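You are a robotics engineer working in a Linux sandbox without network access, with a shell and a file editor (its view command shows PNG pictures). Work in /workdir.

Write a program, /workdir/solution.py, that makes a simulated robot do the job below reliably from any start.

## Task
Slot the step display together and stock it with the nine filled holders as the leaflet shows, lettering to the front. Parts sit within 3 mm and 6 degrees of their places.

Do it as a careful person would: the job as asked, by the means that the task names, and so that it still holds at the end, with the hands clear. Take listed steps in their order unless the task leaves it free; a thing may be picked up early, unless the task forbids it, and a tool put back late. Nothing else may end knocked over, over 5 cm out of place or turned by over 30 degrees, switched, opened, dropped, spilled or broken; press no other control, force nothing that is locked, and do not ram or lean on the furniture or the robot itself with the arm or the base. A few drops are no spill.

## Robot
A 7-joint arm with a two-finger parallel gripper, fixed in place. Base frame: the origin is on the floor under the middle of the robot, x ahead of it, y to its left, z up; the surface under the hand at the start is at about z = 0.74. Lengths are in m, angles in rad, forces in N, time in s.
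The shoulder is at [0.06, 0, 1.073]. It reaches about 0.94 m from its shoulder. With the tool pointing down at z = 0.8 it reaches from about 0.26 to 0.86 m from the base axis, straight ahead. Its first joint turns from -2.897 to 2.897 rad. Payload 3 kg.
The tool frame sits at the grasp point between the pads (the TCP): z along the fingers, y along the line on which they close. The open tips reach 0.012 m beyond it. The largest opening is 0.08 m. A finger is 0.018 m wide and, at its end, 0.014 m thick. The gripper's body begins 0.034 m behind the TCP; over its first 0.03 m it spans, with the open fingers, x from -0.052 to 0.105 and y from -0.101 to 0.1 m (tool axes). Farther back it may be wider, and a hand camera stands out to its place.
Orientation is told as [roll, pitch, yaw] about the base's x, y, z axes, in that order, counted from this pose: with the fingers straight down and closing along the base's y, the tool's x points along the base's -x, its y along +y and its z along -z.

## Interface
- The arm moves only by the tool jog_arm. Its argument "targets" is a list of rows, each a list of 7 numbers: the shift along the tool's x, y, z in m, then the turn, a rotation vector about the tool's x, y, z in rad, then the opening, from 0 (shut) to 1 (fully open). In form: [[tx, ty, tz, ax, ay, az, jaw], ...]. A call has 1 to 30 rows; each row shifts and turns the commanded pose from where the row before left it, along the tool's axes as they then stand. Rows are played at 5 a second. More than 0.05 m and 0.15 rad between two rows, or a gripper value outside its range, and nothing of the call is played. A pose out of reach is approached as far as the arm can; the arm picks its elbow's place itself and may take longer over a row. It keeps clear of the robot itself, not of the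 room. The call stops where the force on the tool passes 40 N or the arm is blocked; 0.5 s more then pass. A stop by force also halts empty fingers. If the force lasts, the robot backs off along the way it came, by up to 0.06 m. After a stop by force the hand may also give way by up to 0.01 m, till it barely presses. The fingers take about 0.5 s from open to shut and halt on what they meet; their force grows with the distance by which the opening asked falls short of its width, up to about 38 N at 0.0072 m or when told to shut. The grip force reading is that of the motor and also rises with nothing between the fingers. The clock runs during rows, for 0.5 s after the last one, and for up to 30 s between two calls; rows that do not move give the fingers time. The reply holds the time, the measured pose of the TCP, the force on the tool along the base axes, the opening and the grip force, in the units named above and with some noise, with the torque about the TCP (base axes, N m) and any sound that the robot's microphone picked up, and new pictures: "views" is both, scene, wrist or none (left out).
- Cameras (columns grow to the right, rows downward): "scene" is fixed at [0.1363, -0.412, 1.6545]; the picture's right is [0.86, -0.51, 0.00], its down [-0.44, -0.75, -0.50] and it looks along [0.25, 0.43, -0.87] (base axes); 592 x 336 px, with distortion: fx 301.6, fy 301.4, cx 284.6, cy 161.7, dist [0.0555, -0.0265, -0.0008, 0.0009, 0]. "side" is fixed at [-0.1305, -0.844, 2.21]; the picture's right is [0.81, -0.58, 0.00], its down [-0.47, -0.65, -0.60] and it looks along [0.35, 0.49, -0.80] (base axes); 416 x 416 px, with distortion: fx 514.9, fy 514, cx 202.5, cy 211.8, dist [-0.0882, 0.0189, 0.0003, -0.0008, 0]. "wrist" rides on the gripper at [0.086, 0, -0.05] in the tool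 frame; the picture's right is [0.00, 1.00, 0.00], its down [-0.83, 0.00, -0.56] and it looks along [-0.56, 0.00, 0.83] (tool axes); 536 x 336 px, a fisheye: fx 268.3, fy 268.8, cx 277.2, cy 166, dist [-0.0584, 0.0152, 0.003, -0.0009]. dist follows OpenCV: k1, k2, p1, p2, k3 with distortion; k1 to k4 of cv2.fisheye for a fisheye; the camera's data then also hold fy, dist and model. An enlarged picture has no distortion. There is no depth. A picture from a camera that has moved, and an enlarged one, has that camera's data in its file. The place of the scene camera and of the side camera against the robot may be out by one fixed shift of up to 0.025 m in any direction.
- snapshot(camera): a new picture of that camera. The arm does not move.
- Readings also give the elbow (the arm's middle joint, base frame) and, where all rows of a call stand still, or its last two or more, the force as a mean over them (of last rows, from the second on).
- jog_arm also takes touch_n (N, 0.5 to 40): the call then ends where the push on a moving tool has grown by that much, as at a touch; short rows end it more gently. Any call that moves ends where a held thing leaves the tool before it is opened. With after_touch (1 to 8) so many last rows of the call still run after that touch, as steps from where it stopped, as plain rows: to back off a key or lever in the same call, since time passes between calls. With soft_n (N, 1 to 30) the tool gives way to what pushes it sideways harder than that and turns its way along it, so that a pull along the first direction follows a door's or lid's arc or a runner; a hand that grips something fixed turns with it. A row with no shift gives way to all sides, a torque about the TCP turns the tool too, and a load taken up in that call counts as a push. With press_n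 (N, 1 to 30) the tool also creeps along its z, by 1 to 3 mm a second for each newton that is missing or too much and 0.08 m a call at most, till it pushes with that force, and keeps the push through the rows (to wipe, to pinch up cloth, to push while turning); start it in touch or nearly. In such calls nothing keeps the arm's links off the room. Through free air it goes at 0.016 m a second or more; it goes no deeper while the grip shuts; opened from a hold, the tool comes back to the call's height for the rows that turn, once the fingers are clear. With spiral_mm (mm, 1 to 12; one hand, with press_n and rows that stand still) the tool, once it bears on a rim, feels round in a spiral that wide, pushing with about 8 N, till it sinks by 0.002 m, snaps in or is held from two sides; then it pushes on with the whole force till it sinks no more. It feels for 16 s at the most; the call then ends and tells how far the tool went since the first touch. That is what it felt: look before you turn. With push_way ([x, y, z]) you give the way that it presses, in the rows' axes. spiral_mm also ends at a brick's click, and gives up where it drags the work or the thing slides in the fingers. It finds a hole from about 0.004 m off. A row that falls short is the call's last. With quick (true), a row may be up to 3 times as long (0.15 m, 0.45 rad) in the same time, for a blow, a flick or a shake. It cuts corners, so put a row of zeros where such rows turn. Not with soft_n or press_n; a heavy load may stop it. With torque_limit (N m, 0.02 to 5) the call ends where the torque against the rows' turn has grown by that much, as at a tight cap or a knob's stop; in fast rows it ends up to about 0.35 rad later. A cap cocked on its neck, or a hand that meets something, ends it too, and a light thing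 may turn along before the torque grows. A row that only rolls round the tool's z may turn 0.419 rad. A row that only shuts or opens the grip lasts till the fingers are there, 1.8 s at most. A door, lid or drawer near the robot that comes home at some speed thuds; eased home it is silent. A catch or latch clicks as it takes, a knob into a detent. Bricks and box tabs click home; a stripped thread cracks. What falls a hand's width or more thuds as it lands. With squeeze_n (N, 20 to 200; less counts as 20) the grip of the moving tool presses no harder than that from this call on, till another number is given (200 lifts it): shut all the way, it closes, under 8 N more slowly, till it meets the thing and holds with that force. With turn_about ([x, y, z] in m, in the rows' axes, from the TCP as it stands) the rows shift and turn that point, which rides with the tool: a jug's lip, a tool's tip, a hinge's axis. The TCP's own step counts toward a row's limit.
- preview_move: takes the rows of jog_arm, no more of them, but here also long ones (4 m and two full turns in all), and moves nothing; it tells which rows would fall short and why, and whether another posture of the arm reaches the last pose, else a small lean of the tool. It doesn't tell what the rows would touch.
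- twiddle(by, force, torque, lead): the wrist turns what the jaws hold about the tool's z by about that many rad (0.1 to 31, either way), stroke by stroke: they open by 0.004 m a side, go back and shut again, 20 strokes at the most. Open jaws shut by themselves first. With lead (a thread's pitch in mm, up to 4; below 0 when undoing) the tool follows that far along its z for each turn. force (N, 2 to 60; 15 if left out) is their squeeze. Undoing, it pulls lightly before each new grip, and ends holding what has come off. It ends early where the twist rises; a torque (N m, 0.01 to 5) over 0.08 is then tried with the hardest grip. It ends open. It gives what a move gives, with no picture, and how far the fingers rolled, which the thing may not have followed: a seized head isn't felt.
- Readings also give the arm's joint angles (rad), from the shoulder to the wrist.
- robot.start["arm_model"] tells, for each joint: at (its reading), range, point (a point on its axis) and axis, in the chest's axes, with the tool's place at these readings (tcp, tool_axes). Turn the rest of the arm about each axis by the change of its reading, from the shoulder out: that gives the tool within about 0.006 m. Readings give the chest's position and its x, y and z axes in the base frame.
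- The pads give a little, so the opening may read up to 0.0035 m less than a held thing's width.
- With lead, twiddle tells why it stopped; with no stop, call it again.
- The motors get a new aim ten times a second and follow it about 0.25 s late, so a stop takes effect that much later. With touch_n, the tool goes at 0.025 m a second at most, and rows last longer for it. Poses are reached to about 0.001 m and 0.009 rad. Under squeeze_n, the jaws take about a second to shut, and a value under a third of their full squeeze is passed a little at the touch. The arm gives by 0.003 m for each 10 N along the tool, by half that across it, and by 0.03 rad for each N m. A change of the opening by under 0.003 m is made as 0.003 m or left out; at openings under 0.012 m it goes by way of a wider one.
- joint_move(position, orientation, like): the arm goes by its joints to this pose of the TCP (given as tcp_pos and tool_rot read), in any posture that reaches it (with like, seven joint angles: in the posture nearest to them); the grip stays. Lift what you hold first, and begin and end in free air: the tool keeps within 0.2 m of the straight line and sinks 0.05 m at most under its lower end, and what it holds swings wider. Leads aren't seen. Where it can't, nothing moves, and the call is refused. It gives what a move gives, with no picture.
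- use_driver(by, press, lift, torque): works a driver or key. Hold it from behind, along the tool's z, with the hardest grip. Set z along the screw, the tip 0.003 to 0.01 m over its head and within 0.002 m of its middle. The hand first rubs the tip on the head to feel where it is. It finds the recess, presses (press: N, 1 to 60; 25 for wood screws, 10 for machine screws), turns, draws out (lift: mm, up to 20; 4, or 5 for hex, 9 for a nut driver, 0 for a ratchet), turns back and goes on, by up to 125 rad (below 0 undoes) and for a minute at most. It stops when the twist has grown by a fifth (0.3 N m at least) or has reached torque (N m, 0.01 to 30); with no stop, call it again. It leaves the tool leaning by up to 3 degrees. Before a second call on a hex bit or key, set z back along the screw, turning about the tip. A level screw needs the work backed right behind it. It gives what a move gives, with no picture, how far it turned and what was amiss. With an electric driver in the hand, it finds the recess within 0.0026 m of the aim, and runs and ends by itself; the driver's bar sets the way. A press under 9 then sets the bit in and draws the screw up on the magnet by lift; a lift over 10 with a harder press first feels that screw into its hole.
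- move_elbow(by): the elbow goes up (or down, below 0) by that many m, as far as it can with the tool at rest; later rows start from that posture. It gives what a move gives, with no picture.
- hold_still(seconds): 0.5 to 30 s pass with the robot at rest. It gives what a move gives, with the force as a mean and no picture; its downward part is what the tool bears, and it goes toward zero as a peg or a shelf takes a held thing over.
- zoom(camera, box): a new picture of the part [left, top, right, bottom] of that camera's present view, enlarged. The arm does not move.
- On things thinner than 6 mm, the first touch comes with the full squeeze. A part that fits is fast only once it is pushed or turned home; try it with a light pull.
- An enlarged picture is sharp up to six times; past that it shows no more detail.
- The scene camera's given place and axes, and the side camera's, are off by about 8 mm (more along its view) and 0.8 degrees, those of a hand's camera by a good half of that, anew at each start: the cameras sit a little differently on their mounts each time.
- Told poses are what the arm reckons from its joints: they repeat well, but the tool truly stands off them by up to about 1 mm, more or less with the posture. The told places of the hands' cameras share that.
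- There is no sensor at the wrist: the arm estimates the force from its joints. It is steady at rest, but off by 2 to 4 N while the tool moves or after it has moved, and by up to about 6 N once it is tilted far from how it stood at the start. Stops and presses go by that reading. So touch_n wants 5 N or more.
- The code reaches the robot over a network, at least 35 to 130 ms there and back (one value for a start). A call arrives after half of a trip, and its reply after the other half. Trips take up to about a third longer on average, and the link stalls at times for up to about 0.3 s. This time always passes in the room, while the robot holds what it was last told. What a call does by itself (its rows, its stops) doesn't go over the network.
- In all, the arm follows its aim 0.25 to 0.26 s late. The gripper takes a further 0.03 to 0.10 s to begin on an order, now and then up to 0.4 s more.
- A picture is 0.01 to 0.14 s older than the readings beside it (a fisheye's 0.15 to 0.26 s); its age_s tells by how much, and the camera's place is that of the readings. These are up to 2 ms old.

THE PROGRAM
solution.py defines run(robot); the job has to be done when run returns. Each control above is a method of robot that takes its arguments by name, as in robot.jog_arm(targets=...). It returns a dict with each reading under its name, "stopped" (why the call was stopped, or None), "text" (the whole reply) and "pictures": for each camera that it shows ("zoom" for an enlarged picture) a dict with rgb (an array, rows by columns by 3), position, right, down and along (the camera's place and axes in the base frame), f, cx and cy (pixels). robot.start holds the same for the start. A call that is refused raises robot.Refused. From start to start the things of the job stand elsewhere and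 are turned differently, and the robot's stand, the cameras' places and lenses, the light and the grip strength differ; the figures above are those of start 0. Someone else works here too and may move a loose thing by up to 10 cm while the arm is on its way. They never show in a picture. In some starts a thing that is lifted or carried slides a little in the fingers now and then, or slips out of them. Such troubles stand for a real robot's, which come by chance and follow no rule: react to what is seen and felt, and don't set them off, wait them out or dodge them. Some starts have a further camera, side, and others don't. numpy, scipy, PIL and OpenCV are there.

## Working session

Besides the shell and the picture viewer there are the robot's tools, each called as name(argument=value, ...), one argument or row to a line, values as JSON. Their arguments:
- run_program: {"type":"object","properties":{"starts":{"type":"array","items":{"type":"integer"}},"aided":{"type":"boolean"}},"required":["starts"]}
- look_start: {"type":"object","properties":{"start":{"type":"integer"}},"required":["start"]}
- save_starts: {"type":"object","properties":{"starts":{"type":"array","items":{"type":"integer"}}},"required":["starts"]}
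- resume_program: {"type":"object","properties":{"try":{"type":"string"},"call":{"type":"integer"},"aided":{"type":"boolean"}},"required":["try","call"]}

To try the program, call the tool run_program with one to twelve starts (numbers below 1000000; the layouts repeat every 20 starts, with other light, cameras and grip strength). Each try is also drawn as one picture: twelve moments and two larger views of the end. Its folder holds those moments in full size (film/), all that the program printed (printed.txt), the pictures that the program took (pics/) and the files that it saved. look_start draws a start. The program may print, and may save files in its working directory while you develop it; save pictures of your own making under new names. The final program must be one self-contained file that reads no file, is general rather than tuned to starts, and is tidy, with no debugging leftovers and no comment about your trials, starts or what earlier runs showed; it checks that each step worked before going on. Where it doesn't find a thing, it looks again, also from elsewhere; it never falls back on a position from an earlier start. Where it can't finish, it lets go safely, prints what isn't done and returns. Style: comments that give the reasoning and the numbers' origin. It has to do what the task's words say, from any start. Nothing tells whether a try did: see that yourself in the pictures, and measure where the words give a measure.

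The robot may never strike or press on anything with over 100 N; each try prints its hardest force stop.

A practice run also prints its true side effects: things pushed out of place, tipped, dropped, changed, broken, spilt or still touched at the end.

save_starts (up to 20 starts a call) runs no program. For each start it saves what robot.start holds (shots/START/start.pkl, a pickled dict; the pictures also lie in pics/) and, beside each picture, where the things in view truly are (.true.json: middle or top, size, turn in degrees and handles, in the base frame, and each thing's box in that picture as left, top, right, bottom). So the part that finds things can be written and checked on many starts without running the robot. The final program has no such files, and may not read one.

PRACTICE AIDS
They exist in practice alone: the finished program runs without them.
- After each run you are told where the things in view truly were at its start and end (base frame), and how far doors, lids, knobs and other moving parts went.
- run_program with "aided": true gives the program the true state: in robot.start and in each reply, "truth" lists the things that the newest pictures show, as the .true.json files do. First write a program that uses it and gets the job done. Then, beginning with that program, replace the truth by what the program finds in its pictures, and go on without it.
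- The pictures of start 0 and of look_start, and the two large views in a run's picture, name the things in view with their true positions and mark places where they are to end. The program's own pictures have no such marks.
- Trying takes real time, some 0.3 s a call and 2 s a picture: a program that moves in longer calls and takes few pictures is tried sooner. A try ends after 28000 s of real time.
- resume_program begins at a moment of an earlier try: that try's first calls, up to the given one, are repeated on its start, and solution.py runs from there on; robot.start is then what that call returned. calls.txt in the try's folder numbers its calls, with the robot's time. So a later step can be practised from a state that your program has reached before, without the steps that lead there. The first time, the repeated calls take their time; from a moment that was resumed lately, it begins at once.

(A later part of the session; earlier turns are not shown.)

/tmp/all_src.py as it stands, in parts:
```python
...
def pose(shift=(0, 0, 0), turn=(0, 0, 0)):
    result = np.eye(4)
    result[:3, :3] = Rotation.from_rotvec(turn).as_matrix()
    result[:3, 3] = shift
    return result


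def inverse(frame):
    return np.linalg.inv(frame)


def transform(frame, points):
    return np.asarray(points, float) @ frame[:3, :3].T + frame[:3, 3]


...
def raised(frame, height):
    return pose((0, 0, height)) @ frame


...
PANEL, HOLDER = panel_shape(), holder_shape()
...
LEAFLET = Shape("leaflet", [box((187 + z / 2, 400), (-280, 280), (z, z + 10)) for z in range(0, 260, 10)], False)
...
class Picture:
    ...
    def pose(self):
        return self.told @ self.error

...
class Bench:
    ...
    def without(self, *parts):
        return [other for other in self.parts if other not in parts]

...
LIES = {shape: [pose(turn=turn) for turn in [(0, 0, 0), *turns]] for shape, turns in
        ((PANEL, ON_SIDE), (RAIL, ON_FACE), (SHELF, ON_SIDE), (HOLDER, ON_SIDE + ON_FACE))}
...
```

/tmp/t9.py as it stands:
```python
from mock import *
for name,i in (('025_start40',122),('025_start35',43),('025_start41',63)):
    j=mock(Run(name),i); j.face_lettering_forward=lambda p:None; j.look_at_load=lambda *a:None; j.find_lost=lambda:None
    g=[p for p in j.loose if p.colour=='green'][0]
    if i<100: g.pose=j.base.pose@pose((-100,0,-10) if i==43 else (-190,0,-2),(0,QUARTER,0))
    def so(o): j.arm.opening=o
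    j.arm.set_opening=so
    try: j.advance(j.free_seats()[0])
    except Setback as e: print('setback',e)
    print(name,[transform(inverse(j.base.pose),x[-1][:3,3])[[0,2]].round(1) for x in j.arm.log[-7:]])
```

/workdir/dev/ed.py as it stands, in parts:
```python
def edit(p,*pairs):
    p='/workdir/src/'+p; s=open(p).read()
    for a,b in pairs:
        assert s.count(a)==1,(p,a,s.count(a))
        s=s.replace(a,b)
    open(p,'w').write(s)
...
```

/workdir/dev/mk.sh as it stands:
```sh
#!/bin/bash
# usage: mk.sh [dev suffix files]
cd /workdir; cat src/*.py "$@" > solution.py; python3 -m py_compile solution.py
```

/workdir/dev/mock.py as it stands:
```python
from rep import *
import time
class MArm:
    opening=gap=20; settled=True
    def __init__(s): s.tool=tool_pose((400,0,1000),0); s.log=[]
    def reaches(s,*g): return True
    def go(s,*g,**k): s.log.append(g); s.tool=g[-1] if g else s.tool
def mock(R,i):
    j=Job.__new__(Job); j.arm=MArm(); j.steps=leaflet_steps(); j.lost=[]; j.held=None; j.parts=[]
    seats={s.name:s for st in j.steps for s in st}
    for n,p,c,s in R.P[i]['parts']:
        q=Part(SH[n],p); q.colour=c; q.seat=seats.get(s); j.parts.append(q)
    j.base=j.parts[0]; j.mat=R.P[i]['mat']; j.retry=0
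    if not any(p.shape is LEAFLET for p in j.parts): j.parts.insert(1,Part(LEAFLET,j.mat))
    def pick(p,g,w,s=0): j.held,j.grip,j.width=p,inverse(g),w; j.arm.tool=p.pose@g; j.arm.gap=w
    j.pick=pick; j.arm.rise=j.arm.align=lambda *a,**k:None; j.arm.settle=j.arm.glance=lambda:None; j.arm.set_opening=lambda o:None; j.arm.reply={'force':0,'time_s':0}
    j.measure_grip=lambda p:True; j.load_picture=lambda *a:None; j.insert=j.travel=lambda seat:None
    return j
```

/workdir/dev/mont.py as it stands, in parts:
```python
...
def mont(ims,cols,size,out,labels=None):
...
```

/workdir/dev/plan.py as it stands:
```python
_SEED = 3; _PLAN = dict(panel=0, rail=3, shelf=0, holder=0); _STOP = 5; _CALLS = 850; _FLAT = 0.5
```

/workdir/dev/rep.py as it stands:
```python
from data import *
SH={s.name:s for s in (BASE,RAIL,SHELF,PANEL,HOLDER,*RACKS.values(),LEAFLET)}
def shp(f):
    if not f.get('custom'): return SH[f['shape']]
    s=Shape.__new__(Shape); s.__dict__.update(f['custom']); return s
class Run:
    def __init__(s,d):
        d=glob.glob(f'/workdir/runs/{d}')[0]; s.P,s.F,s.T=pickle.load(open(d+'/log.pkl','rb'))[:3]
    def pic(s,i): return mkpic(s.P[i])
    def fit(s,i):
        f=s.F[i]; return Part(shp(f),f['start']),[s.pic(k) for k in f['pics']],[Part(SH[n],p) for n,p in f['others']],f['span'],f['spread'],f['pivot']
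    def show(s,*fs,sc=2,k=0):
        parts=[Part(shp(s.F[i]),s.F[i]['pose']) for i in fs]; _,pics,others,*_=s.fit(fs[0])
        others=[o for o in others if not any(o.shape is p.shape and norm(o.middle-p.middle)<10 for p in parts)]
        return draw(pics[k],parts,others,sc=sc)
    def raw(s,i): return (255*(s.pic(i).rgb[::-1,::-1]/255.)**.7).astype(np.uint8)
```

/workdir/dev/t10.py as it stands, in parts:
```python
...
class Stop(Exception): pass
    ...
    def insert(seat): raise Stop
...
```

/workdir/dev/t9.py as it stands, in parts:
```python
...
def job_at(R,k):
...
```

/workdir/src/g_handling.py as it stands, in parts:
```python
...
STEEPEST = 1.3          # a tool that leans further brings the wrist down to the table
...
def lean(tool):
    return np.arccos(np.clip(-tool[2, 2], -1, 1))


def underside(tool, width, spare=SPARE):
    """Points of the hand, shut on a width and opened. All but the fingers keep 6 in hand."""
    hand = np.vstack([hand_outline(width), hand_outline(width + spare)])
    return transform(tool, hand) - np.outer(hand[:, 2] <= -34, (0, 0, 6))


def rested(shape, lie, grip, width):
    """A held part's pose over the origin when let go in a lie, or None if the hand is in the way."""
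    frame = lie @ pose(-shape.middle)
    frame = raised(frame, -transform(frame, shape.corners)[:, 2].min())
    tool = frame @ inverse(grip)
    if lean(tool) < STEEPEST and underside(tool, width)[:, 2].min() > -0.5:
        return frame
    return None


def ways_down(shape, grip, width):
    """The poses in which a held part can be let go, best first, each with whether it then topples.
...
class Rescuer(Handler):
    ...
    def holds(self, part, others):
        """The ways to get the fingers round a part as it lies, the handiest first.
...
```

```bash
cd /workdir && echo "_SEED = 7; _PLAN = dict(panel=2, rail=0, shelf=0, holder=0); _STOP = 2; _CALLS = 650; _FLAT = 0.5" > dev/plan.py && dev/mk.sh dev/log.py dev/exp3.py dev/plan.py && rm -rf src_v8 && cp -r src src_v8
```

```text
(no output)
```

run_program(
  starts=[81,89,101,109,121,129,84,104,96,136],
  aided=true,
)

```text
start 81: the program ran to its end; ended at 1924 s after 651 calls; force stops 0; side effects: none; picture: runs/037_start81/film.png
truly, at the start (base frame, m): stepped side panel middle [0.234, 0.794, 0.797], turned -135.0 degrees; stepped side panel middle [0.266, 0.826, 0.797], turned -135.0 degrees; name board middle [0.253, 0.443, 0.759], turned -45.0 degrees; pocket shelf middle [0.069, 0.638, 0.758], turned -45.0 degrees; filled gift holder middle [0.534, 0.353, 0.804], turned -47.0 degrees; filled gift holder middle [0.405, 0.354, 0.804], turned 123.0 degrees; filled gift holder middle [0.663, 0.366, 0.804], turned -33.0 degrees; notched rail middle [0.279, 0.468, 0.759], turned -45.0 degrees; pocket shelf middle [0.126, 0.694, 0.758], turned -45.0 degrees; filled gift holder middle [0.497, 0.235, 0.804], turned -108.0 degrees; filled gift holder middle [0.54, 0.476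, 0.804], turned -165.0 degrees; filled gift holder middle [0.474, 0.297, 0.804], turned 35.0 degrees; notched rail middle [0.304, 0.494, 0.759], turned -45.0 degrees; pocket shelf middle [0.182, 0.751, 0.758], turned -45.0 degrees; filled gift holder middle [0.592, 0.295, 0.804], turned -55.0 degrees; filled gift holder middle [0.605, 0.424, 0.804], turned -48.0 degrees
truly, at the end (base frame, m): stepped side panel middle [0.227, 0.787, 0.8], turned -135.0 degrees; stepped side panel middle [0.263, 0.779, 0.796], turned -148.0 degrees; name board middle [0.253, 0.443, 0.759], turned -45.0 degrees; pocket shelf middle [0.069, 0.638, 0.758], turned -45.0 degrees; filled gift holder middle [0.534, 0.353, 0.804], turned -47.0 degrees; filled gift holder middle [0.405, 0.354, 0.804], turned 123.0 degrees; filled gift holder middle [0.663, 0.366, 0.804], turned -33.0 degrees; notched rail middle [0.279, 0.468, 0.759], turned -45.0 degrees; pocket shelf middle [0.126, 0.694, 0.758], turned -45.0 degrees; filled gift holder middle [0.497, 0.235, 0.804], turned -108.0 degrees; filled gift holder middle [0.54, 0.476, 0.804], turned -165.0 degrees; filled gift holder middle [0.474, 0.297, 0.804], turned 35.0 degrees; notched rail middle [0.304, 0.494, 0.759], turned -45.0 degrees; pocket shelf middle [0.182, 0.751, 0.758], turned -45.0 degrees; filled gift holder middle [0.592, 0.295, 0.804], turned -55.0 degrees; filled gift holder middle [0.605, 0.424, 0.804], turned -48.0 degrees
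seated 0

start 89: the program ran to its end; ended at 612 s after 262 calls; force stops 0; side effects: none; picture: runs/037_start89/film.png
truly, at the start (base frame, m): stepped side panel middle [0.234, 0.794, 0.797], turned -135.0 degrees; stepped side panel middle [0.266, 0.826, 0.797], turned -135.0 degrees; name board middle [0.253, 0.443, 0.759], turned -45.0 degrees; pocket shelf middle [0.069, 0.638, 0.758], turned -45.0 degrees; filled gift holder middle [0.534, 0.353, 0.804], turned -47.0 degrees; filled gift holder middle [0.42, 0.351, 0.804], turned -88.0 degrees; filled gift holder middle [0.661, 0.352, 0.804], turned -67.0 degrees; notched rail middle [0.279, 0.468, 0.759], turned -45.0 degrees; pocket shelf middle [0.126, 0.694, 0.758], turned -45.0 degrees; filled gift holder middle [0.521, 0.224, 0.804], turned -51.0 degrees; filled gift holder middle [0.536, 0.492, 0.804], turned -138.0 degrees; filled gift holder middle [0.463, 0.282, 0.804], turned -37.0 degrees; notched rail middle [0.304, 0.494, 0.759], turned -45.0 degrees; pocket shelf middle [0.182, 0.751, 0.758], turned -45.0 degrees; filled gift holder middle [0.592, 0.295, 0.804], turned -55.0 degrees; filled gift holder middle [0.605, 0.424, 0.804], turned -48.0 degrees
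truly, at the end (base frame, m): stepped side panel middle [0.462, 0.52, 0.801], turned -45.0 degrees; stepped side panel middle [0.33, 0.652, 0.801], turned -45.0 degrees; name board middle [0.253, 0.443, 0.759], turned -45.0 degrees; pocket shelf middle [0.069, 0.638, 0.758], turned -45.0 degrees; filled gift holder middle [0.534, 0.353, 0.804], turned -47.0 degrees; filled gift holder middle [0.42, 0.351, 0.804], turned -88.0 degrees; filled gift holder middle [0.661, 0.352, 0.804], turned -66.0 degrees; notched rail middle [0.279, 0.468, 0.759], turned -45.0 degrees; pocket shelf middle [0.126, 0.694, 0.758], turned -45.0 degrees; filled gift holder middle [0.521, 0.224, 0.804], turned -51.0 degrees; filled gift holder middle [0.536, 0.492, 0.804], turned -138.0 degrees; filled gift holder middle [0.463, 0.282, 0.804], turned -37.0 degrees; notched rail middle [0.304, 0.494, 0.759], turned -45.0 degrees; pocket shelf middle [0.181, 0.748, 0.758], turned -55.0 degrees; filled gift holder middle [0.592, 0.295, 0.804], turned -55.0 degrees; filled gift holder middle [0.605, 0.424, 0.804], turned -48.0 degrees
seated 2

start 101: the program ran to its end; ended at 526 s after 247 calls; force stops 0; side effects: none; picture: runs/037_start101/film.png
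truly, at the start (base frame, m): stepped side panel middle [0.234, 0.794, 0.797], turned -135.0 degrees; stepped side panel middle [0.266, 0.826, 0.797], turned -135.0 degrees; name board middle [0.253, 0.443, 0.759], turned -45.0 degrees; pocket shelf middle [0.069, 0.638, 0.758], turned -45.0 degrees; filled gift holder middle [0.534, 0.353, 0.804], turned -47.0 degrees; filled gift holder middle [0.405, 0.354, 0.804], turned 123.0 degrees; filled gift holder middle [0.663, 0.366, 0.804], turned -33.0 degrees; notched rail middle [0.279, 0.468, 0.759], turned -45.0 degrees; pocket shelf middle [0.126, 0.694, 0.758], turned -45.0 degrees; filled gift holder middle [0.497, 0.235, 0.804], turned -108.0 degrees; filled gift holder middle [0.54, 0.476, 0.804], turned -165.0 degrees; filled gift holder middle [0.474, 0.297, 0.804], turned 35.0 degrees; notched rail middle [0.304, 0.494, 0.759], turned -45.0 degrees; pocket shelf middle [0.182, 0.751, 0.758], turned -45.0 degrees; filled gift holder middle [0.592, 0.295, 0.804], turned -55.0 degrees; filled gift holder middle [0.605, 0.424, 0.804], turned -48.0 degrees
truly, at the end (base frame, m): stepped side panel middle [0.33, 0.651, 0.801], turned -45.0 degrees; stepped side panel middle [0.462, 0.52, 0.801], turned -45.0 degrees; name board middle [0.253, 0.443, 0.759], turned -45.0 degrees; pocket shelf middle [0.069, 0.638, 0.758], turned -45.0 degrees; filled gift holder middle [0.534, 0.353, 0.804], turned -47.0 degrees; filled gift holder middle [0.405, 0.354, 0.804], turned 123.0 degrees; filled gift holder middle [0.663, 0.366, 0.804], turned -33.0 degrees; notched rail middle [0.279, 0.468, 0.759], turned -45.0 degrees; pocket shelf middle [0.126, 0.694, 0.758], turned -45.0 degrees; filled gift holder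 middle [0.497, 0.235, 0.804], turned -108.0 degrees; filled gift holder middle [0.54, 0.476, 0.804], turned -165.0 degrees; filled gift holder middle [0.474, 0.297, 0.804], turned 35.0 degrees; notched rail middle [0.304, 0.494, 0.759], turned -45.0 degrees; pocket shelf middle [0.182, 0.751, 0.758], turned -45.0 degrees; filled gift holder middle [0.592, 0.295, 0.804], turned -55.0 degrees; filled gift holder middle [0.605, 0.424, 0.804], turned -48.0 degrees
seated 2

start 109: the program ran to its end; ended at 726 s after 338 calls; force stops 0; side effects: none; picture: runs/037_start109/film.png
truly, at the start (base frame, m): stepped side panel middle [0.234, 0.794, 0.797], turned -135.0 degrees; stepped side panel middle [0.266, 0.826, 0.797], turned -135.0 degrees; name board middle [0.253, 0.443, 0.759], turned -45.0 degrees; pocket shelf middle [0.069, 0.638, 0.758], turned -45.0 degrees; filled gift holder middle [0.534, 0.353, 0.804], turned -47.0 degrees; filled gift holder middle [0.42, 0.351, 0.804], turned -88.0 degrees; filled gift holder middle [0.661, 0.352, 0.804], turned -67.0 degrees; notched rail middle [0.279, 0.468, 0.759], turned -45.0 degrees; pocket shelf middle [0.126, 0.694, 0.758], turned -45.0 degrees; filled gift holder middle [0.521, 0.224, 0.804], turned -51.0 degrees; filled gift holder middle [0.536, 0.492, 0.804], turned -138.0 degrees; filled gift holder middle [0.463, 0.282, 0.804], turned -37.0 degrees; notched rail middle [0.304, 0.494, 0.759], turned -45.0 degrees; pocket shelf middle [0.182, 0.751, 0.758], turned -45.0 degrees; filled gift holder middle [0.592, 0.295, 0.804], turned -55.0 degrees; filled gift holder middle [0.605, 0.424, 0.804], turned -48.0 degrees
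truly, at the end (base frame, m): stepped side panel middle [0.462, 0.52, 0.801], turned -45.0 degrees; stepped side panel middle [0.324, 0.804, 0.755], turned 20.0 degrees; name board middle [0.253, 0.443, 0.759], turned -45.0 degrees; pocket shelf middle [0.069, 0.638, 0.758], turned -45.0 degrees; filled gift holder middle [0.534, 0.353, 0.804], turned -47.0 degrees; filled gift holder middle [0.42, 0.351, 0.804], turned -88.0 degrees; filled gift holder middle [0.661, 0.352, 0.804], turned -67.0 degrees; notched rail middle [0.279, 0.468, 0.759], turned -45.0 degrees; pocket shelf middle [0.126, 0.694, 0.758], turned -45.0 degrees; filled gift holder middle [0.521, 0.224, 0.804], turned -51.0 degrees; filled gift holder middle [0.536, 0.492, 0.804], turned -138.0 degrees; filled gift holder middle [0.463, 0.282, 0.804], turned -37.0 degrees; notched rail middle [0.304, 0.494, 0.759], turned -45.0 degrees; pocket shelf middle [0.182, 0.751, 0.758], turned -45.0 degrees; filled gift holder middle [0.592, 0.295, 0.804], turned -55.0 degrees; filled gift holder middle [0.605, 0.424, 0.804], turned -48.0 degrees
seated 1

start 121: the program ran to its end; ended at 788 s after 347 calls; force stops 0; side effects: none; picture: runs/037_start121/film.png
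truly, at the start (base frame, m): stepped side panel middle [0.234, 0.794, 0.797], turned -135.0 degrees; stepped side panel middle [0.266, 0.826, 0.797], turned -135.0 degrees; name board middle [0.253, 0.443, 0.759], turned -45.0 degrees; pocket shelf middle [0.069, 0.638, 0.758], turned -45.0 degrees; filled gift holder middle [0.534, 0.353, 0.804], turned -47.0 degrees; filled gift holder middle [0.405, 0.354, 0.804], turned 123.0 degrees; filled gift holder middle [0.663, 0.366, 0.804], turned -33.0 degrees; notched rail middle [0.279, 0.468, 0.759], turned -45.0 degrees; pocket shelf middle [0.126, 0.694, 0.758], turned -45.0 degrees; filled gift holder middle [0.497, 0.235, 0.804], turned -108.0 degrees; filled gift holder middle [0.54, 0.476, 0.804], turned -165.0 degrees; filled gift holder middle [0.474, 0.297, 0.804], turned 35.0 degrees; notched rail middle [0.304, 0.494, 0.759], turned -45.0 degrees; pocket shelf middle [0.182, 0.751, 0.758], turned -45.0 degrees; filled gift holder middle [0.592, 0.295, 0.804], turned -55.0 degrees; filled gift holder middle [0.605, 0.424, 0.804], turned -48.0 degrees
truly, at the end (base frame, m): stepped side panel middle [0.462, 0.52, 0.801], turned -45.0 degrees; stepped side panel middle [0.316, 0.841, 0.762], turned -132.0 degrees; name board middle [0.253, 0.443, 0.759], turned -45.0 degrees; pocket shelf middle [0.069, 0.638, 0.758], turned -45.0 degrees; filled gift holder middle [0.534, 0.353, 0.804], turned -47.0 degrees; filled gift holder middle [0.405, 0.354, 0.804], turned 123.0 degrees; filled gift holder middle [0.663, 0.366, 0.804], turned -33.0 degrees; notched rail middle [0.279, 0.468, 0.759], turned -45.0 degrees; pocket shelf middle [0.126, 0.694, 0.758], turned -45.0 degrees; filled gift holder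 middle [0.497, 0.235, 0.804], turned -108.0 degrees; filled gift holder middle [0.54, 0.476, 0.804], turned -165.0 degrees; filled gift holder middle [0.474, 0.297, 0.804], turned 35.0 degrees; notched rail middle [0.304, 0.494, 0.759], turned -45.0 degrees; pocket shelf middle [0.182, 0.751, 0.758], turned -45.0 degrees; filled gift holder middle [0.592, 0.295, 0.804], turned -55.0 degrees; filled gift holder middle [0.605, 0.424, 0.804], turned -48.0 degrees
seated 1

start 129: the program ran to its end; ended at 1101 s after 486 calls; force stops 0; side effects: none; picture: runs/037_start129/film.png
truly, at the start (base frame, m): stepped side panel middle [0.234, 0.794, 0.797], turned -135.0 degrees; stepped side panel middle [0.266, 0.826, 0.797], turned -135.0 degrees; name board middle [0.253, 0.443, 0.759], turned -45.0 degrees; pocket shelf middle [0.069, 0.638, 0.758], turned -45.0 degrees; filled gift holder middle [0.534, 0.353, 0.804], turned -47.0 degrees; filled gift holder middle [0.42, 0.351, 0.804], turned -88.0 degrees; filled gift holder middle [0.661, 0.352, 0.804], turned -67.0 degrees; notched rail middle [0.279, 0.468, 0.759], turned -45.0 degrees; pocket shelf middle [0.126, 0.694, 0.758], turned -45.0 degrees; filled gift holder middle [0.521, 0.224, 0.804], turned -51.0 degrees; filled gift holder middle [0.536, 0.492, 0.804], turned -138.0 degrees; filled gift holder middle [0.463, 0.282, 0.804], turned -37.0 degrees; notched rail middle [0.304, 0.494, 0.759], turned -45.0 degrees; pocket shelf middle [0.182, 0.751, 0.758], turned -45.0 degrees; filled gift holder middle [0.592, 0.295, 0.804], turned -55.0 degrees; filled gift holder middle [0.605, 0.424, 0.804], turned -48.0 degrees
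truly, at the end (base frame, m): stepped side panel middle [0.336, 0.67, 0.763], turned 135.0 degrees; stepped side panel middle [0.462, 0.52, 0.801], turned -45.0 degrees; name board middle [0.253, 0.443, 0.759], turned -45.0 degrees; pocket shelf middle [0.069, 0.638, 0.758], turned -45.0 degrees; filled gift holder middle [0.534, 0.353, 0.804], turned -47.0 degrees; filled gift holder middle [0.42, 0.351, 0.804], turned -88.0 degrees; filled gift holder middle [0.661, 0.352, 0.804], turned -67.0 degrees; notched rail middle [0.279, 0.468, 0.759], turned -45.0 degrees; pocket shelf middle [0.126, 0.694, 0.758], turned -44.0 degrees; filled gift holder middle [0.521, 0.224, 0.804], turned -51.0 degrees; filled gift holder middle [0.536, 0.492, 0.804], turned -138.0 degrees; filled gift holder middle [0.463, 0.282, 0.804], turned -37.0 degrees; notched rail middle [0.304, 0.494, 0.759], turned -45.0 degrees; pocket shelf middle [0.085, 0.814, 0.752], turned -12.0 degrees; filled gift holder middle [0.592, 0.295, 0.804], turned -55.0 degrees; filled gift holder middle [0.605, 0.424, 0.804], turned -48.0 degrees
seated 1

start 84: the program ran to its end; ended at 665 s after 299 calls; force stops 0; side effects: none; picture: runs/037_start84/film.png
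truly, at the start (base frame, m): stepped side panel middle [0.269, 0.759, 0.797], turned -135.0 degrees; stepped side panel middle [0.301, 0.791, 0.797], turned -135.0 degrees; name board middle [0.288, 0.407, 0.759], turned -45.0 degrees; pocket shelf middle [0.105, 0.602, 0.758], turned -45.0 degrees; filled gift holder middle [0.569, 0.318, 0.804], turned -47.0 degrees; filled gift holder middle [0.441, 0.305, 0.804], turned -40.0 degrees; filled gift holder middle [0.698, 0.33, 0.804], turned -33.0 degrees; notched rail middle [0.314, 0.433, 0.759], turned -45.0 degrees; pocket shelf middle [0.161, 0.659, 0.758], turned -45.0 degrees; filled gift holder middle [0.561, 0.207, 0.804], turned 34.0 degrees; filled gift holder middle [0.582, 0.446, 0.804], turned -44.0 degrees; filled gift holder middle [0.499, 0.247, 0.804], turned -37.0 degrees; notched rail middle [0.339, 0.458, 0.759], turned -45.0 degrees; pocket shelf middle [0.218, 0.716, 0.758], turned -45.0 degrees; filled gift holder middle [0.627, 0.26, 0.804], turned -55.0 degrees; filled gift holder middle [0.64, 0.388, 0.804], turned -48.0 degrees
truly, at the end (base frame, m): stepped side panel middle [0.365, 0.616, 0.801], turned -45.0 degrees; stepped side panel middle [0.497, 0.485, 0.801], turned -45.0 degrees; name board middle [0.288, 0.407, 0.759], turned -45.0 degrees; pocket shelf middle [0.105, 0.602, 0.758], turned -45.0 degrees; filled gift holder middle [0.569, 0.318, 0.804], turned -47.0 degrees; filled gift holder middle [0.441, 0.305, 0.804], turned -40.0 degrees; filled gift holder middle [0.698, 0.33, 0.804], turned -33.0 degrees; notched rail middle [0.314, 0.433, 0.759], turned -45.0 degrees; pocket shelf middle [0.161, 0.659, 0.758], turned -45.0 degrees; filled gift holder middle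 [0.561, 0.207, 0.804], turned 34.0 degrees; filled gift holder middle [0.582, 0.446, 0.804], turned -44.0 degrees; filled gift holder middle [0.499, 0.247, 0.804], turned -37.0 degrees; notched rail middle [0.339, 0.458, 0.759], turned -45.0 degrees; pocket shelf middle [0.218, 0.716, 0.758], turned -45.0 degrees; filled gift holder middle [0.627, 0.26, 0.804], turned -55.0 degrees; filled gift holder middle [0.64, 0.388, 0.804], turned -48.0 degrees
seated 2

start 104: the program ran to its end; ended at 945 s after 384 calls; force stops 0; side effects: none; picture: runs/037_start104/film.png
truly, at the start (base frame, m): stepped side panel middle [0.269, 0.759, 0.797], turned -135.0 degrees; stepped side panel middle [0.301, 0.791, 0.797], turned -135.0 degrees; name board middle [0.289, 0.407, 0.759], turned -45.0 degrees; pocket shelf middle [0.105, 0.602, 0.758], turned -45.0 degrees; filled gift holder middle [0.569, 0.318, 0.804], turned -47.0 degrees; filled gift holder middle [0.441, 0.305, 0.804], turned -40.0 degrees; filled gift holder middle [0.698, 0.33, 0.804], turned -33.0 degrees; notched rail middle [0.314, 0.433, 0.759], turned -45.0 degrees; pocket shelf middle [0.161, 0.659, 0.758], turned -45.0 degrees; filled gift holder middle [0.561, 0.207, 0.804], turned 34.0 degrees; filled gift holder middle [0.582, 0.446, 0.804], turned -44.0 degrees; filled gift holder middle [0.499, 0.247, 0.804], turned -37.0 degrees; notched rail middle [0.339, 0.458, 0.759], turned -45.0 degrees; pocket shelf middle [0.218, 0.716, 0.758], turned -45.0 degrees; filled gift holder middle [0.627, 0.26, 0.804], turned -55.0 degrees; filled gift holder middle [0.64, 0.388, 0.804], turned -48.0 degrees
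truly, at the end (base frame, m): stepped side panel middle [0.497, 0.484, 0.801], turned -45.0 degrees; stepped side panel middle [0.365, 0.615, 0.801], turned -45.0 degrees; name board middle [0.289, 0.407, 0.759], turned -45.0 degrees; pocket shelf middle [0.105, 0.602, 0.758], turned -45.0 degrees; filled gift holder middle [0.569, 0.318, 0.804], turned -47.0 degrees; filled gift holder middle [0.441, 0.305, 0.804], turned -40.0 degrees; filled gift holder middle [0.698, 0.33, 0.804], turned -33.0 degrees; notched rail middle [0.314, 0.433, 0.759], turned -45.0 degrees; pocket shelf middle [0.161, 0.659, 0.758], turned -45.0 degrees; filled gift holder middle [0.561, 0.207, 0.804], turned 34.0 degrees; filled gift holder middle [0.582, 0.446, 0.804], turned -44.0 degrees; filled gift holder middle [0.499, 0.247, 0.804], turned -37.0 degrees; notched rail middle [0.34, 0.458, 0.759], turned -45.0 degrees; pocket shelf middle [0.218, 0.715, 0.758], turned -45.0 degrees; filled gift holder middle [0.627, 0.26, 0.804], turned -55.0 degrees; filled gift holder middle [0.64, 0.388, 0.804], turned -48.0 degrees
seated 2

start 96: the program ran to its end; ended at 581 s after 237 calls; force stops 0; side effects: none; picture: runs/037_start96/film.png
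truly, at the start (base frame, m): stepped side panel middle [0.677, 0.396, 0.797], turned 180.0 degrees; stepped side panel middle [0.722, 0.396, 0.797], turned 180.0 degrees; name board middle [0.442, 0.134, 0.759], turned -90.0 degrees; pocket shelf middle [0.45, 0.402, 0.758], turned -90.0 degrees; filled gift holder middle [0.577, -0.128, 0.804], turned -92.0 degrees; filled gift holder middle [0.48, -0.028, 0.804], turned 38.0 degrees; filled gift holder middle [0.677, -0.21, 0.804], turned -78.0 degrees; notched rail middle [0.478, 0.134, 0.759], turned -90.0 degrees; pocket shelf middle [0.53, 0.402, 0.758], turned -90.0 degrees; filled gift holder middle [0.494, -0.201, 0.804], turned -176.0 degrees; filled gift holder middle [0.677, -0.046, 0.804], turned -89.0 degrees; filled gift holder middle [0.477, -0.128, 0.804], turned -82.0 degrees; notched rail middle [0.514, 0.134, 0.759], turned -90.0 degrees; pocket shelf middle [0.61, 0.402, 0.758], turned -90.0 degrees; filled gift holder middle [0.577, -0.21, 0.804], turned -100.0 degrees; filled gift holder middle [0.677, -0.128, 0.804], turned -93.0 degrees
truly, at the end (base frame, m): stepped side panel middle [0.644, 0.041, 0.801], turned -90.0 degrees; stepped side panel middle [0.644, 0.227, 0.801], turned -90.0 degrees; name board middle [0.442, 0.134, 0.759], turned -90.0 degrees; pocket shelf middle [0.45, 0.402, 0.758], turned -90.0 degrees; filled gift holder middle [0.577, -0.128, 0.804], turned -92.0 degrees; filled gift holder middle [0.48, -0.028, 0.804], turned 38.0 degrees; filled gift holder middle [0.677, -0.21, 0.804], turned -78.0 degrees; notched rail middle [0.478, 0.134, 0.759], turned -90.0 degrees; pocket shelf middle [0.53, 0.402, 0.758], turned -90.0 degrees; filled gift holder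 middle [0.494, -0.201, 0.804], turned -176.0 degrees; filled gift holder middle [0.677, -0.046, 0.804], turned -89.0 degrees; filled gift holder middle [0.477, -0.128, 0.804], turned -82.0 degrees; notched rail middle [0.514, 0.134, 0.759], turned -90.0 degrees; pocket shelf middle [0.61, 0.402, 0.758], turned -90.0 degrees; filled gift holder middle [0.577, -0.21, 0.804], turned -100.0 degrees; filled gift holder middle [0.677, -0.128, 0.804], turned -93.0 degrees
seated 2

start 136: the program ran to its end; ended at 754 s after 321 calls; force stops 0; side effects: none; picture: runs/037_start136/film.png
truly, at the start (base frame, m): stepped side panel middle [0.677, 0.396, 0.797], turned -180.0 degrees; stepped side panel middle [0.722, 0.396, 0.797], turned -180.0 degrees; name board middle [0.442, 0.134, 0.759], turned -90.0 degrees; pocket shelf middle [0.45, 0.402, 0.758], turned -90.0 degrees; filled gift holder middle [0.577, -0.128, 0.804], turned -92.0 degrees; filled gift holder middle [0.48, -0.028, 0.804], turned 38.0 degrees; filled gift holder middle [0.677, -0.21, 0.804], turned -78.0 degrees; notched rail middle [0.478, 0.134, 0.759], turned -90.0 degrees; pocket shelf middle [0.53, 0.402, 0.758], turned -90.0 degrees; filled gift holder middle [0.494, -0.201, 0.804], turned -176.0 degrees; filled gift holder middle [0.677, -0.046, 0.804], turned -89.0 degrees; filled gift holder middle [0.477, -0.128, 0.804], turned -82.0 degrees; notched rail middle [0.514, 0.134, 0.759], turned -90.0 degrees; pocket shelf middle [0.61, 0.402, 0.758], turned -90.0 degrees; filled gift holder middle [0.577, -0.21, 0.804], turned -100.0 degrees; filled gift holder middle [0.677, -0.128, 0.804], turned -93.0 degrees
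truly, at the end (base frame, m): stepped side panel middle [0.644, 0.041, 0.801], turned -90.0 degrees; stepped side panel middle [0.644, 0.228, 0.801], turned -90.0 degrees; name board middle [0.442, 0.134, 0.759], turned -90.0 degrees; pocket shelf middle [0.45, 0.402, 0.758], turned -90.0 degrees; filled gift holder middle [0.577, -0.128, 0.804], turned -92.0 degrees; filled gift holder middle [0.48, -0.028, 0.804], turned 38.0 degrees; filled gift holder middle [0.677, -0.21, 0.804], turned -78.0 degrees; notched rail middle [0.478, 0.134, 0.759], turned -90.0 degrees; pocket shelf middle [0.53, 0.402, 0.758], turned -90.0 degrees; filled gift holder middle [0.494, -0.201, 0.804], turned -176.0 degrees; filled gift holder middle [0.677, -0.046, 0.804], turned -89.0 degrees; filled gift holder middle [0.477, -0.128, 0.804], turned -82.0 degrees; notched rail middle [0.514, 0.134, 0.759], turned -90.0 degrees; pocket shelf middle [0.61, 0.402, 0.758], turned -90.0 degrees; filled gift holder middle [0.577, -0.21, 0.804], turned -100.0 degrees; filled gift holder middle [0.677, -0.128, 0.804], turned -93.0 degrees
seated 2
```

```bash
cd /workdir; for s in 81 109 121 129; do echo "#### $s"; grep -E "== |SEARCH|SETBACK|no rescue|set down" runs/037_start$s/log.txt | awk '/SEARCH/{h=$0;next} {if(h)print h; h=""; print}' | sed 's/side panel/P/; s/ plain//; s/ f[0-9]* / /' | cut -c1-105 | awk '{k=$0; sub(/^c[0-9]+ p[0-9]+/,"",k); if(!(k in S))print; S[k]=1}' | head -19; done; echo; grep -c "== RESCUE side" runs/037_start*/log.txt | tr '\n' ' '
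```

```text
#### 81
c41 p13 == right P 59.30
c54 p15 == DROP panel 13 [64.15 126.35 75.35]
c55 p15 !! SETBACK forced
c62 p17  set down False [0.66 1.92 29.57 16.21 1.13 -4.79] [2.70 2.30 0.50]
c159 p51  SEARCH P 0.28 [15.74 187.20 66.41] [0.98 0.21 -0.06] [274.35 728.81 823.18]
c159 p51 !! SETBACK a P is nowhere to be seen
c282 p93  SEARCH P 0.41 [43.06 230.84 38.28] [-0.00 0.21 0.98] [262.81 778.99 795.05]
c387 p129  SEARCH P 0.36 [42.86 230.64 38.71] [-0.00 0.21 0.98] [262.82 778.71 795.49]
c496 p169  SEARCH P 0.27 [14.49 207.43 67.33] [-0.01 0.03 1.00] [259.17 742.24 824.10]
c610 p209  SEARCH P 0.32 [42.86 231.03 38.32] [-0.00 0.21 0.98] [262.54 778.99 795.09]
#### 109
c41 p13 == right P 60.20
c54 p15 == DROP panel 1 [72.95 243.23 71.42]
c55 p15 !! SETBACK forced
c103 p33  SEARCH P 0.70 [77.34 261.96 40.55] [0.00 0.00 1.00] [266.80 824.07 797.21]
c105 p33 == right P 228.40
c137 p39 == RESCUE to left P 56 0.30 0.30
c147 p40 == DROP panel 8 [63.31 171.97 75.75]
c196 p58  SEARCH P 0.84 [102.81 206.24 -2.71] [-0.08 -0.99 -0.12] [324.20 802.63 753.94]
c202 p60 !! no rescue P 0
c202 p60 !! SETBACK no part for the left P is in sight and in reach
#### 121
c41 p13 == right P 63.90
c54 p15 == DROP panel 1 [73.18 245.18 73.16]
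c55 p15 !! SETBACK forced
c103 p33  SEARCH P 0.69 [77.86 261.54 39.69] [0.00 -0.00 1.00] [266.25 823.69 796.61]
c105 p33 == right P 239.90
c139 p39 == RESCUE to left P 56 0.30 0.30
c150 p40 == DROP panel 4 [64.25 215.71 72.02]
c207 p62  SEARCH P 0.76 [123.43 237.31 3.78] [-0.00 -0.99 0.13] [315.61 838.73 760.70]
c213 p64 !! no rescue P 0
c213 p64 !! SETBACK no part for the left P is in sight and in reach
#### 129
c41 p13 == right P 60.60
c54 p15 == DROP panel 25 [43.86 6.75 75.62]
c55 p15 !! SETBACK forced
c64 p17  set down True [-0.05 0.36 0.49 0.38 3.00 6.64] [0.50 0.40 2.20]
c114 p31  SEARCH P 0.69 [-9.16 47.72 51.23] [-0.00 0.00 1.00] [355.06 612.86 808.52]
c115 p31 == right P 242.20
c144 p37 == left P 324.50
c156 p39 == DROP panel 14 [13.21 115.85 81.90]
c164 p41  set down False [-0.54 1.50 31.23 4.80 4.65 0.97] [0.50 0.40 1.80]
c235 p65  SEARCH shelf 0.82 [-57.87 381.49 -5.48] [-0.04 -0.06 1.00] [84.59 814.41 751.81]
c237 p65 == RESCUE P 56 False 0.31 0.09 [56.00 -10.62 74.01]
c249 p67  set down True None [1.50 -0.90 2.60]
c269 p75  SEARCH P 0.77 [64.11 229.21 1.41] [-0.09 -1.00 0.00] [278.52 793.00 758.70]
c271 p75 == RESCUE P 56 False 0.31 0.09 [56.00 -10.62 74.05]
c285 p77  set down True None [1.30 -1.40 0.30]
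c305 p85  SEARCH P 0.77 [64.18 229.07 1.27] [-0.09 -1.00 0.00] [278.67 792.95 758.56]
c307 p85 == RESCUE P 56 False 0.31 0.09 [56.00 -10.73 74.05]
c324 p88  set down True [0.20 -0.77 -0.23 -0.08 2.19 0.18] [0.80 0.00 -0.10]
c352 p96  SEARCH P 0.77 [17.25 102.49 4.78] [-0.16 -0.99 -0.00] [335.01 670.27 762.07]

runs/037_start101/log.txt:0 runs/037_start104/log.txt:2 runs/037_start109/log.txt:0 runs/037_start121/log.txt:0 runs/037_start129/log.txt:3 runs/037_start136/log.txt:0 runs/037_start81/log.txt:0 runs/037_start84/log.txt:1 runs/037_start89/log.txt:0 runs/037_start96/log.txt:0 
```

```bash
cd /workdir && for s in 104 84; do echo "## $s"; grep -E "== |SEARCH|SETBACK|no rescue|set down" runs/037_start$s/log.txt | awk '/SEARCH/{h=$0;next} {if(h)print h; h=""; print}' | sed 's/side panel/P/; s/ plain//; s/ f[0-9]* / /' | cut -c1-75 | tail -9; done; echo "## 129"; awk '$1>="c352" && $1<="c368" && length($1)==4' runs/037_start129/log.txt | cut -c1-230 | tail -7; grep -h TRUE runs/037_start81/log.txt | head -1
cat > dev/t11.py <<'E'
from t9 import *
ims=[]
for s,ks in ((81,(16,27)),(109,(57,)),(121,(61,)),(129,(40,95))):
    R=Run(f'037_start{s}'); ims+=[R.raw(k) for k in ks]
mont(ims,3,420,'/workdir/dev/o.png')
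E
dev/py t11.py
```

```text
## 104
c246 p64  SEARCH P 0.86 [7.19 126.09 3.85] [-0.00 -1.00 -0.01] [348.06 645.
c247 p64 == RESCUE to left P 56 0.60 0.99
c257 p65 == DROP panel 18 [2.13 67.04 64.00]
c258 p65 !! SETBACK forced
c306 p79  SEARCH P 0.86 [22.66 80.34 3.22] [-0.00 -1.00 0.00] [391.33 623.7
c314 p81 == RESCUE P 56 False 0.15 0.00 [56.00 -10.78 74.01]
c331 p84  set down True [0.32 0.21 -0.54 0.83 -2.13 0.08] [0.50 -0.30 -0.40
c358 p92  SEARCH P 0.74 [-27.24 171.91 6.72] [-0.09 -0.99 0.13] [291.31 653
c359 p92 == RESCUE to left P 56 0.61 0.84
## 84
c133 p34  set down True [0.40 0.45 0.15 -6.08 -4.08 0.27] [-1.50 1.70 1.60]
c160 p42  SEARCH P 0.87 [17.63 11.61 2.85] [0.00 1.00 -0.00] [435.73 569.91
c161 p42 == RESCUE to right P 56 0.60 0.97
c191 p47 == left P 448.10
c203 p49 == DROP panel 19 [-0.31 78.30 74.35]
c204 p49 !! SETBACK forced
c212 p51  set down True [0.83 0.37 0.27 -1.20 -1.01 -2.44] [-2.40 0.70 3.40
c262 p65  SEARCH P 0.76 [-8.28 38.38 51.26] [-0.00 0.00 1.00] [398.49 570.5
c269 p67 == left P 623.80
## 129
c352 p96 f461   fallen [0.66] [0.77 0.10 0.77]
c352 p96 f476  SEARCH side panel plain 0.77 [17.25 102.49 4.78] [-0.16 -0.99 -0.00] [335.01 670.27 762.07]
c352 p96 f476  TRUE [[stepped side p [0.99 -0.27 0.93] 90]]
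c352 p96 f476 !! no rescue side panel 15
c352 p96 f476 !! no rescue shelf 0
c352 p96 f476 !! no rescue side panel 15
c352 p96 f476 !! SETBACK no part for the left side panel is in sight and in reach
c98 p27 f120  TRUE [[stepped side p [-45.79 57.95 -35.92] 11] [stepped side p [-9.79 49.95 -39.92] 12]]
```

View /workdir/dev/o.png

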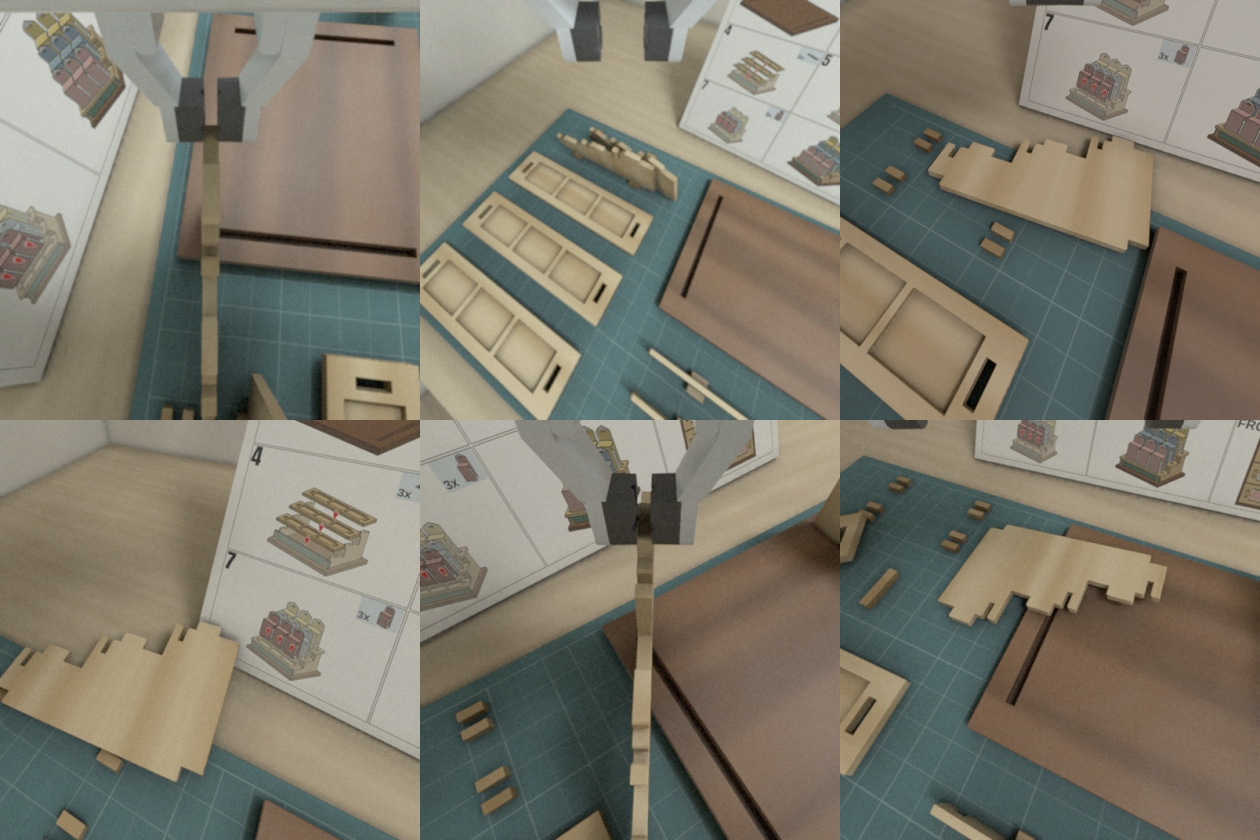

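```bash
cd /workdir && grep -h -A14 "== RESCUE side" runs/037_start104/log.txt | grep -E "RESCUE|set down" | cut -c1-100 | head -3; grep -n "MAT_SIZE =" src/*.py; cat > dev/t11.py <<'E'
from t9 import *
import data,collections
data.note=lambda *a:None
S0=data.strain
for s,k in ((109,61),(121,65),(129,97)):
    R=Run(f'037_start{s}'); j=job_at(R,k); part=[p for p in j.loose if p.shape is PANEL][0]; others=j.without(part)
    print(s,'base in mat',np.round((inverse(j.mat)@j.base.pose)[:2,3]),'panel in mat',np.round(inverse(j.mat)@part.pose,2)[:3].tolist())
    def cnt(o): return dict(collections.Counter((h.width,len(ways_down(PANEL,*h.last))>0) for h in j.holds(part,o)))
    nol=[o for o in others if o.shape is not LEAFLET]
    print('   as is',cnt(others),'| no leaflet',cnt(nol))
    data.strain=lambda t:0
    print('   no strain',cnt(others),'| neither',cnt(nol)); data.strain=S0
    if s==129:
        for h in list(j.holds(part,others))[:15:2]:
            lie=max(LIES[PANEL][1:],key=lambda l:-(l@inverse(h.grip))[2,2]); f=lie@pose(-PANEL.middle); f=raised(f,-transform(f,PANEL.corners)[:,2].min()); t=f@inverse(h.grip)
            print('     ',h.width,'lean %.2f'%lean(h.tool),np.round(inverse(h.grip)[:3,3]),'low %.1f'%underside(t,h.width)[:,2].min(),end=';')
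E
dev/py t11.py
```

```text
c200 p53 f235 == RESCUE side panel 56 True 0.75 0.04 [56.00 13.00 84.17]
c218 p56 f242  set down True [0.17 0.40 -1.01 0.25 0.19 -5.11] [1.50 0.60 -1.70]
c314 p81 f340 == RESCUE side panel 56 False 0.15 0.00 [56.00 -10.78 74.01]
src/b_shapes.py:6:MAT_SIZE = (330.0, 790.0)
109 base in mat [52.  2.] panel in mat [[0.16, -0.13, 0.98, 112.47], [-0.98, 0.06, 0.17, 200.73], [-0.08, -0.99, -0.12, 14.58]]
   as is {} | no leaflet {}
   no strain {(46.5, False): 2} | neither {(46.5, False): 31, (66, True): 3}
121 base in mat [51. -0.] panel in mat [[0.08, 0.13, 0.99, 131.43], [-1.0, 0.01, 0.08, 233.63], [-0.0, -0.99, 0.13, 10.19]]
   as is {} | no leaflet {}
   no strain {(46.5, False): 11} | neither {(56, True): 7, (56, False): 27, (46.5, False): 29}
129 base in mat [52. -1.] panel in mat [[0.0, 0.0, -1.0, 112.03], [0.99, -0.16, 0.0, 101.18], [-0.16, -0.99, -0.0, 16.87]]
   as is {(46.5, False): 15} | no leaflet {(46.5, False): 15}
   no strain {(46.5, False): 15} | neither {(46.5, False): 15}
      46.5 lean 0.00 [-56.  -0.  15.] low -10.3;      46.5 lean 0.15 [-56.  -0.  15.] low -10.8;      46.5 lean 0.15 [-56.  -0.  15.] low -8.7;      46.5 lean 0.30 [-56.  -1.  15.] low -17.9;      46.5 lean 0.30 [-56.  -1.  15.] low -8.9;      46.5 lean 0.45 [-56.  -2.  15.] low -9.2;      46.5 lean 0.45 [-56.  -2.  15.] low -9.2;      46.5 lean 0.60 [-56.  -2.  15.] low -9.6;
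```

```bash
cd /workdir && awk '/SEARCH/ && $1>="c180" && $1<="c246" && length($1)==4' runs/037_start104/log.txt | cut -c1-95; python3 - <<'E'
import sys; sys.path.insert(0,'dev')
from ed import edit
edit('g_handling.py',
("""    tool = frame @ inverse(grip)
    if lean(tool) < STEEPEST and underside(tool, width)[:, 2].min() > -0.5:
""","""    tool = frame @ inverse(grip)
    # A panel that is held flat may be let go with the finger tips standing out beneath it.
    fall = 11 if shape is PANEL and abs(lie[2, 1]) > 0.99 else 0.5
    if lean(tool) < STEEPEST and underside(tool, width)[:, 2].min() > -fall:
"""))
E
OMP_NUM_THREADS=1 OPENBLAS_NUM_THREADS=1 timeout 500 dev/py t10.py "[6,11,36,41,22,24,27,64,81,84,101,126,97,98,99,100,112,113,114,115]" | cut -c1-70; dev/mk.sh dev/log.py dev/exp3.py dev/plan.py
```

```text
c234 p60 f261  SEARCH side panel plain 0.78 [7.38 125.63 3.21] [-0.01 -1.00 -0.01] [348.51 645.
c246 p64 f280  SEARCH side panel plain 0.86 [7.19 126.09 3.85] [-0.00 -1.00 -0.01] [348.06 645.
6 loop [33, 102, 45, 45, 45] 51
11 loop [61, 45, 45, 45, 45] 53
36 loop [50, 45, 45, 45, 45] 53
41 loop [100, 45, 45, 45, 45] 53
22 in [113] 15
24 in [69] 12
27 in [101] 13
64 in [132] 17
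81 in [120] 18
84 in [122] 16
101 loop [74, 51, 45, 45, 45] 53
126 loop [32, 45, 45, 45, 45] 52
98 in [] 3
97 in [80] 12
99 in [46] 12
112 in [] 1
113 in [] 3
100 in [78] 15
114 in [61] 12
115 in [122] 14
Counter({('in', 1): 11, ('loop', 5): 6, ('in', 0): 3})
cpu [15. 53. 53.]
```

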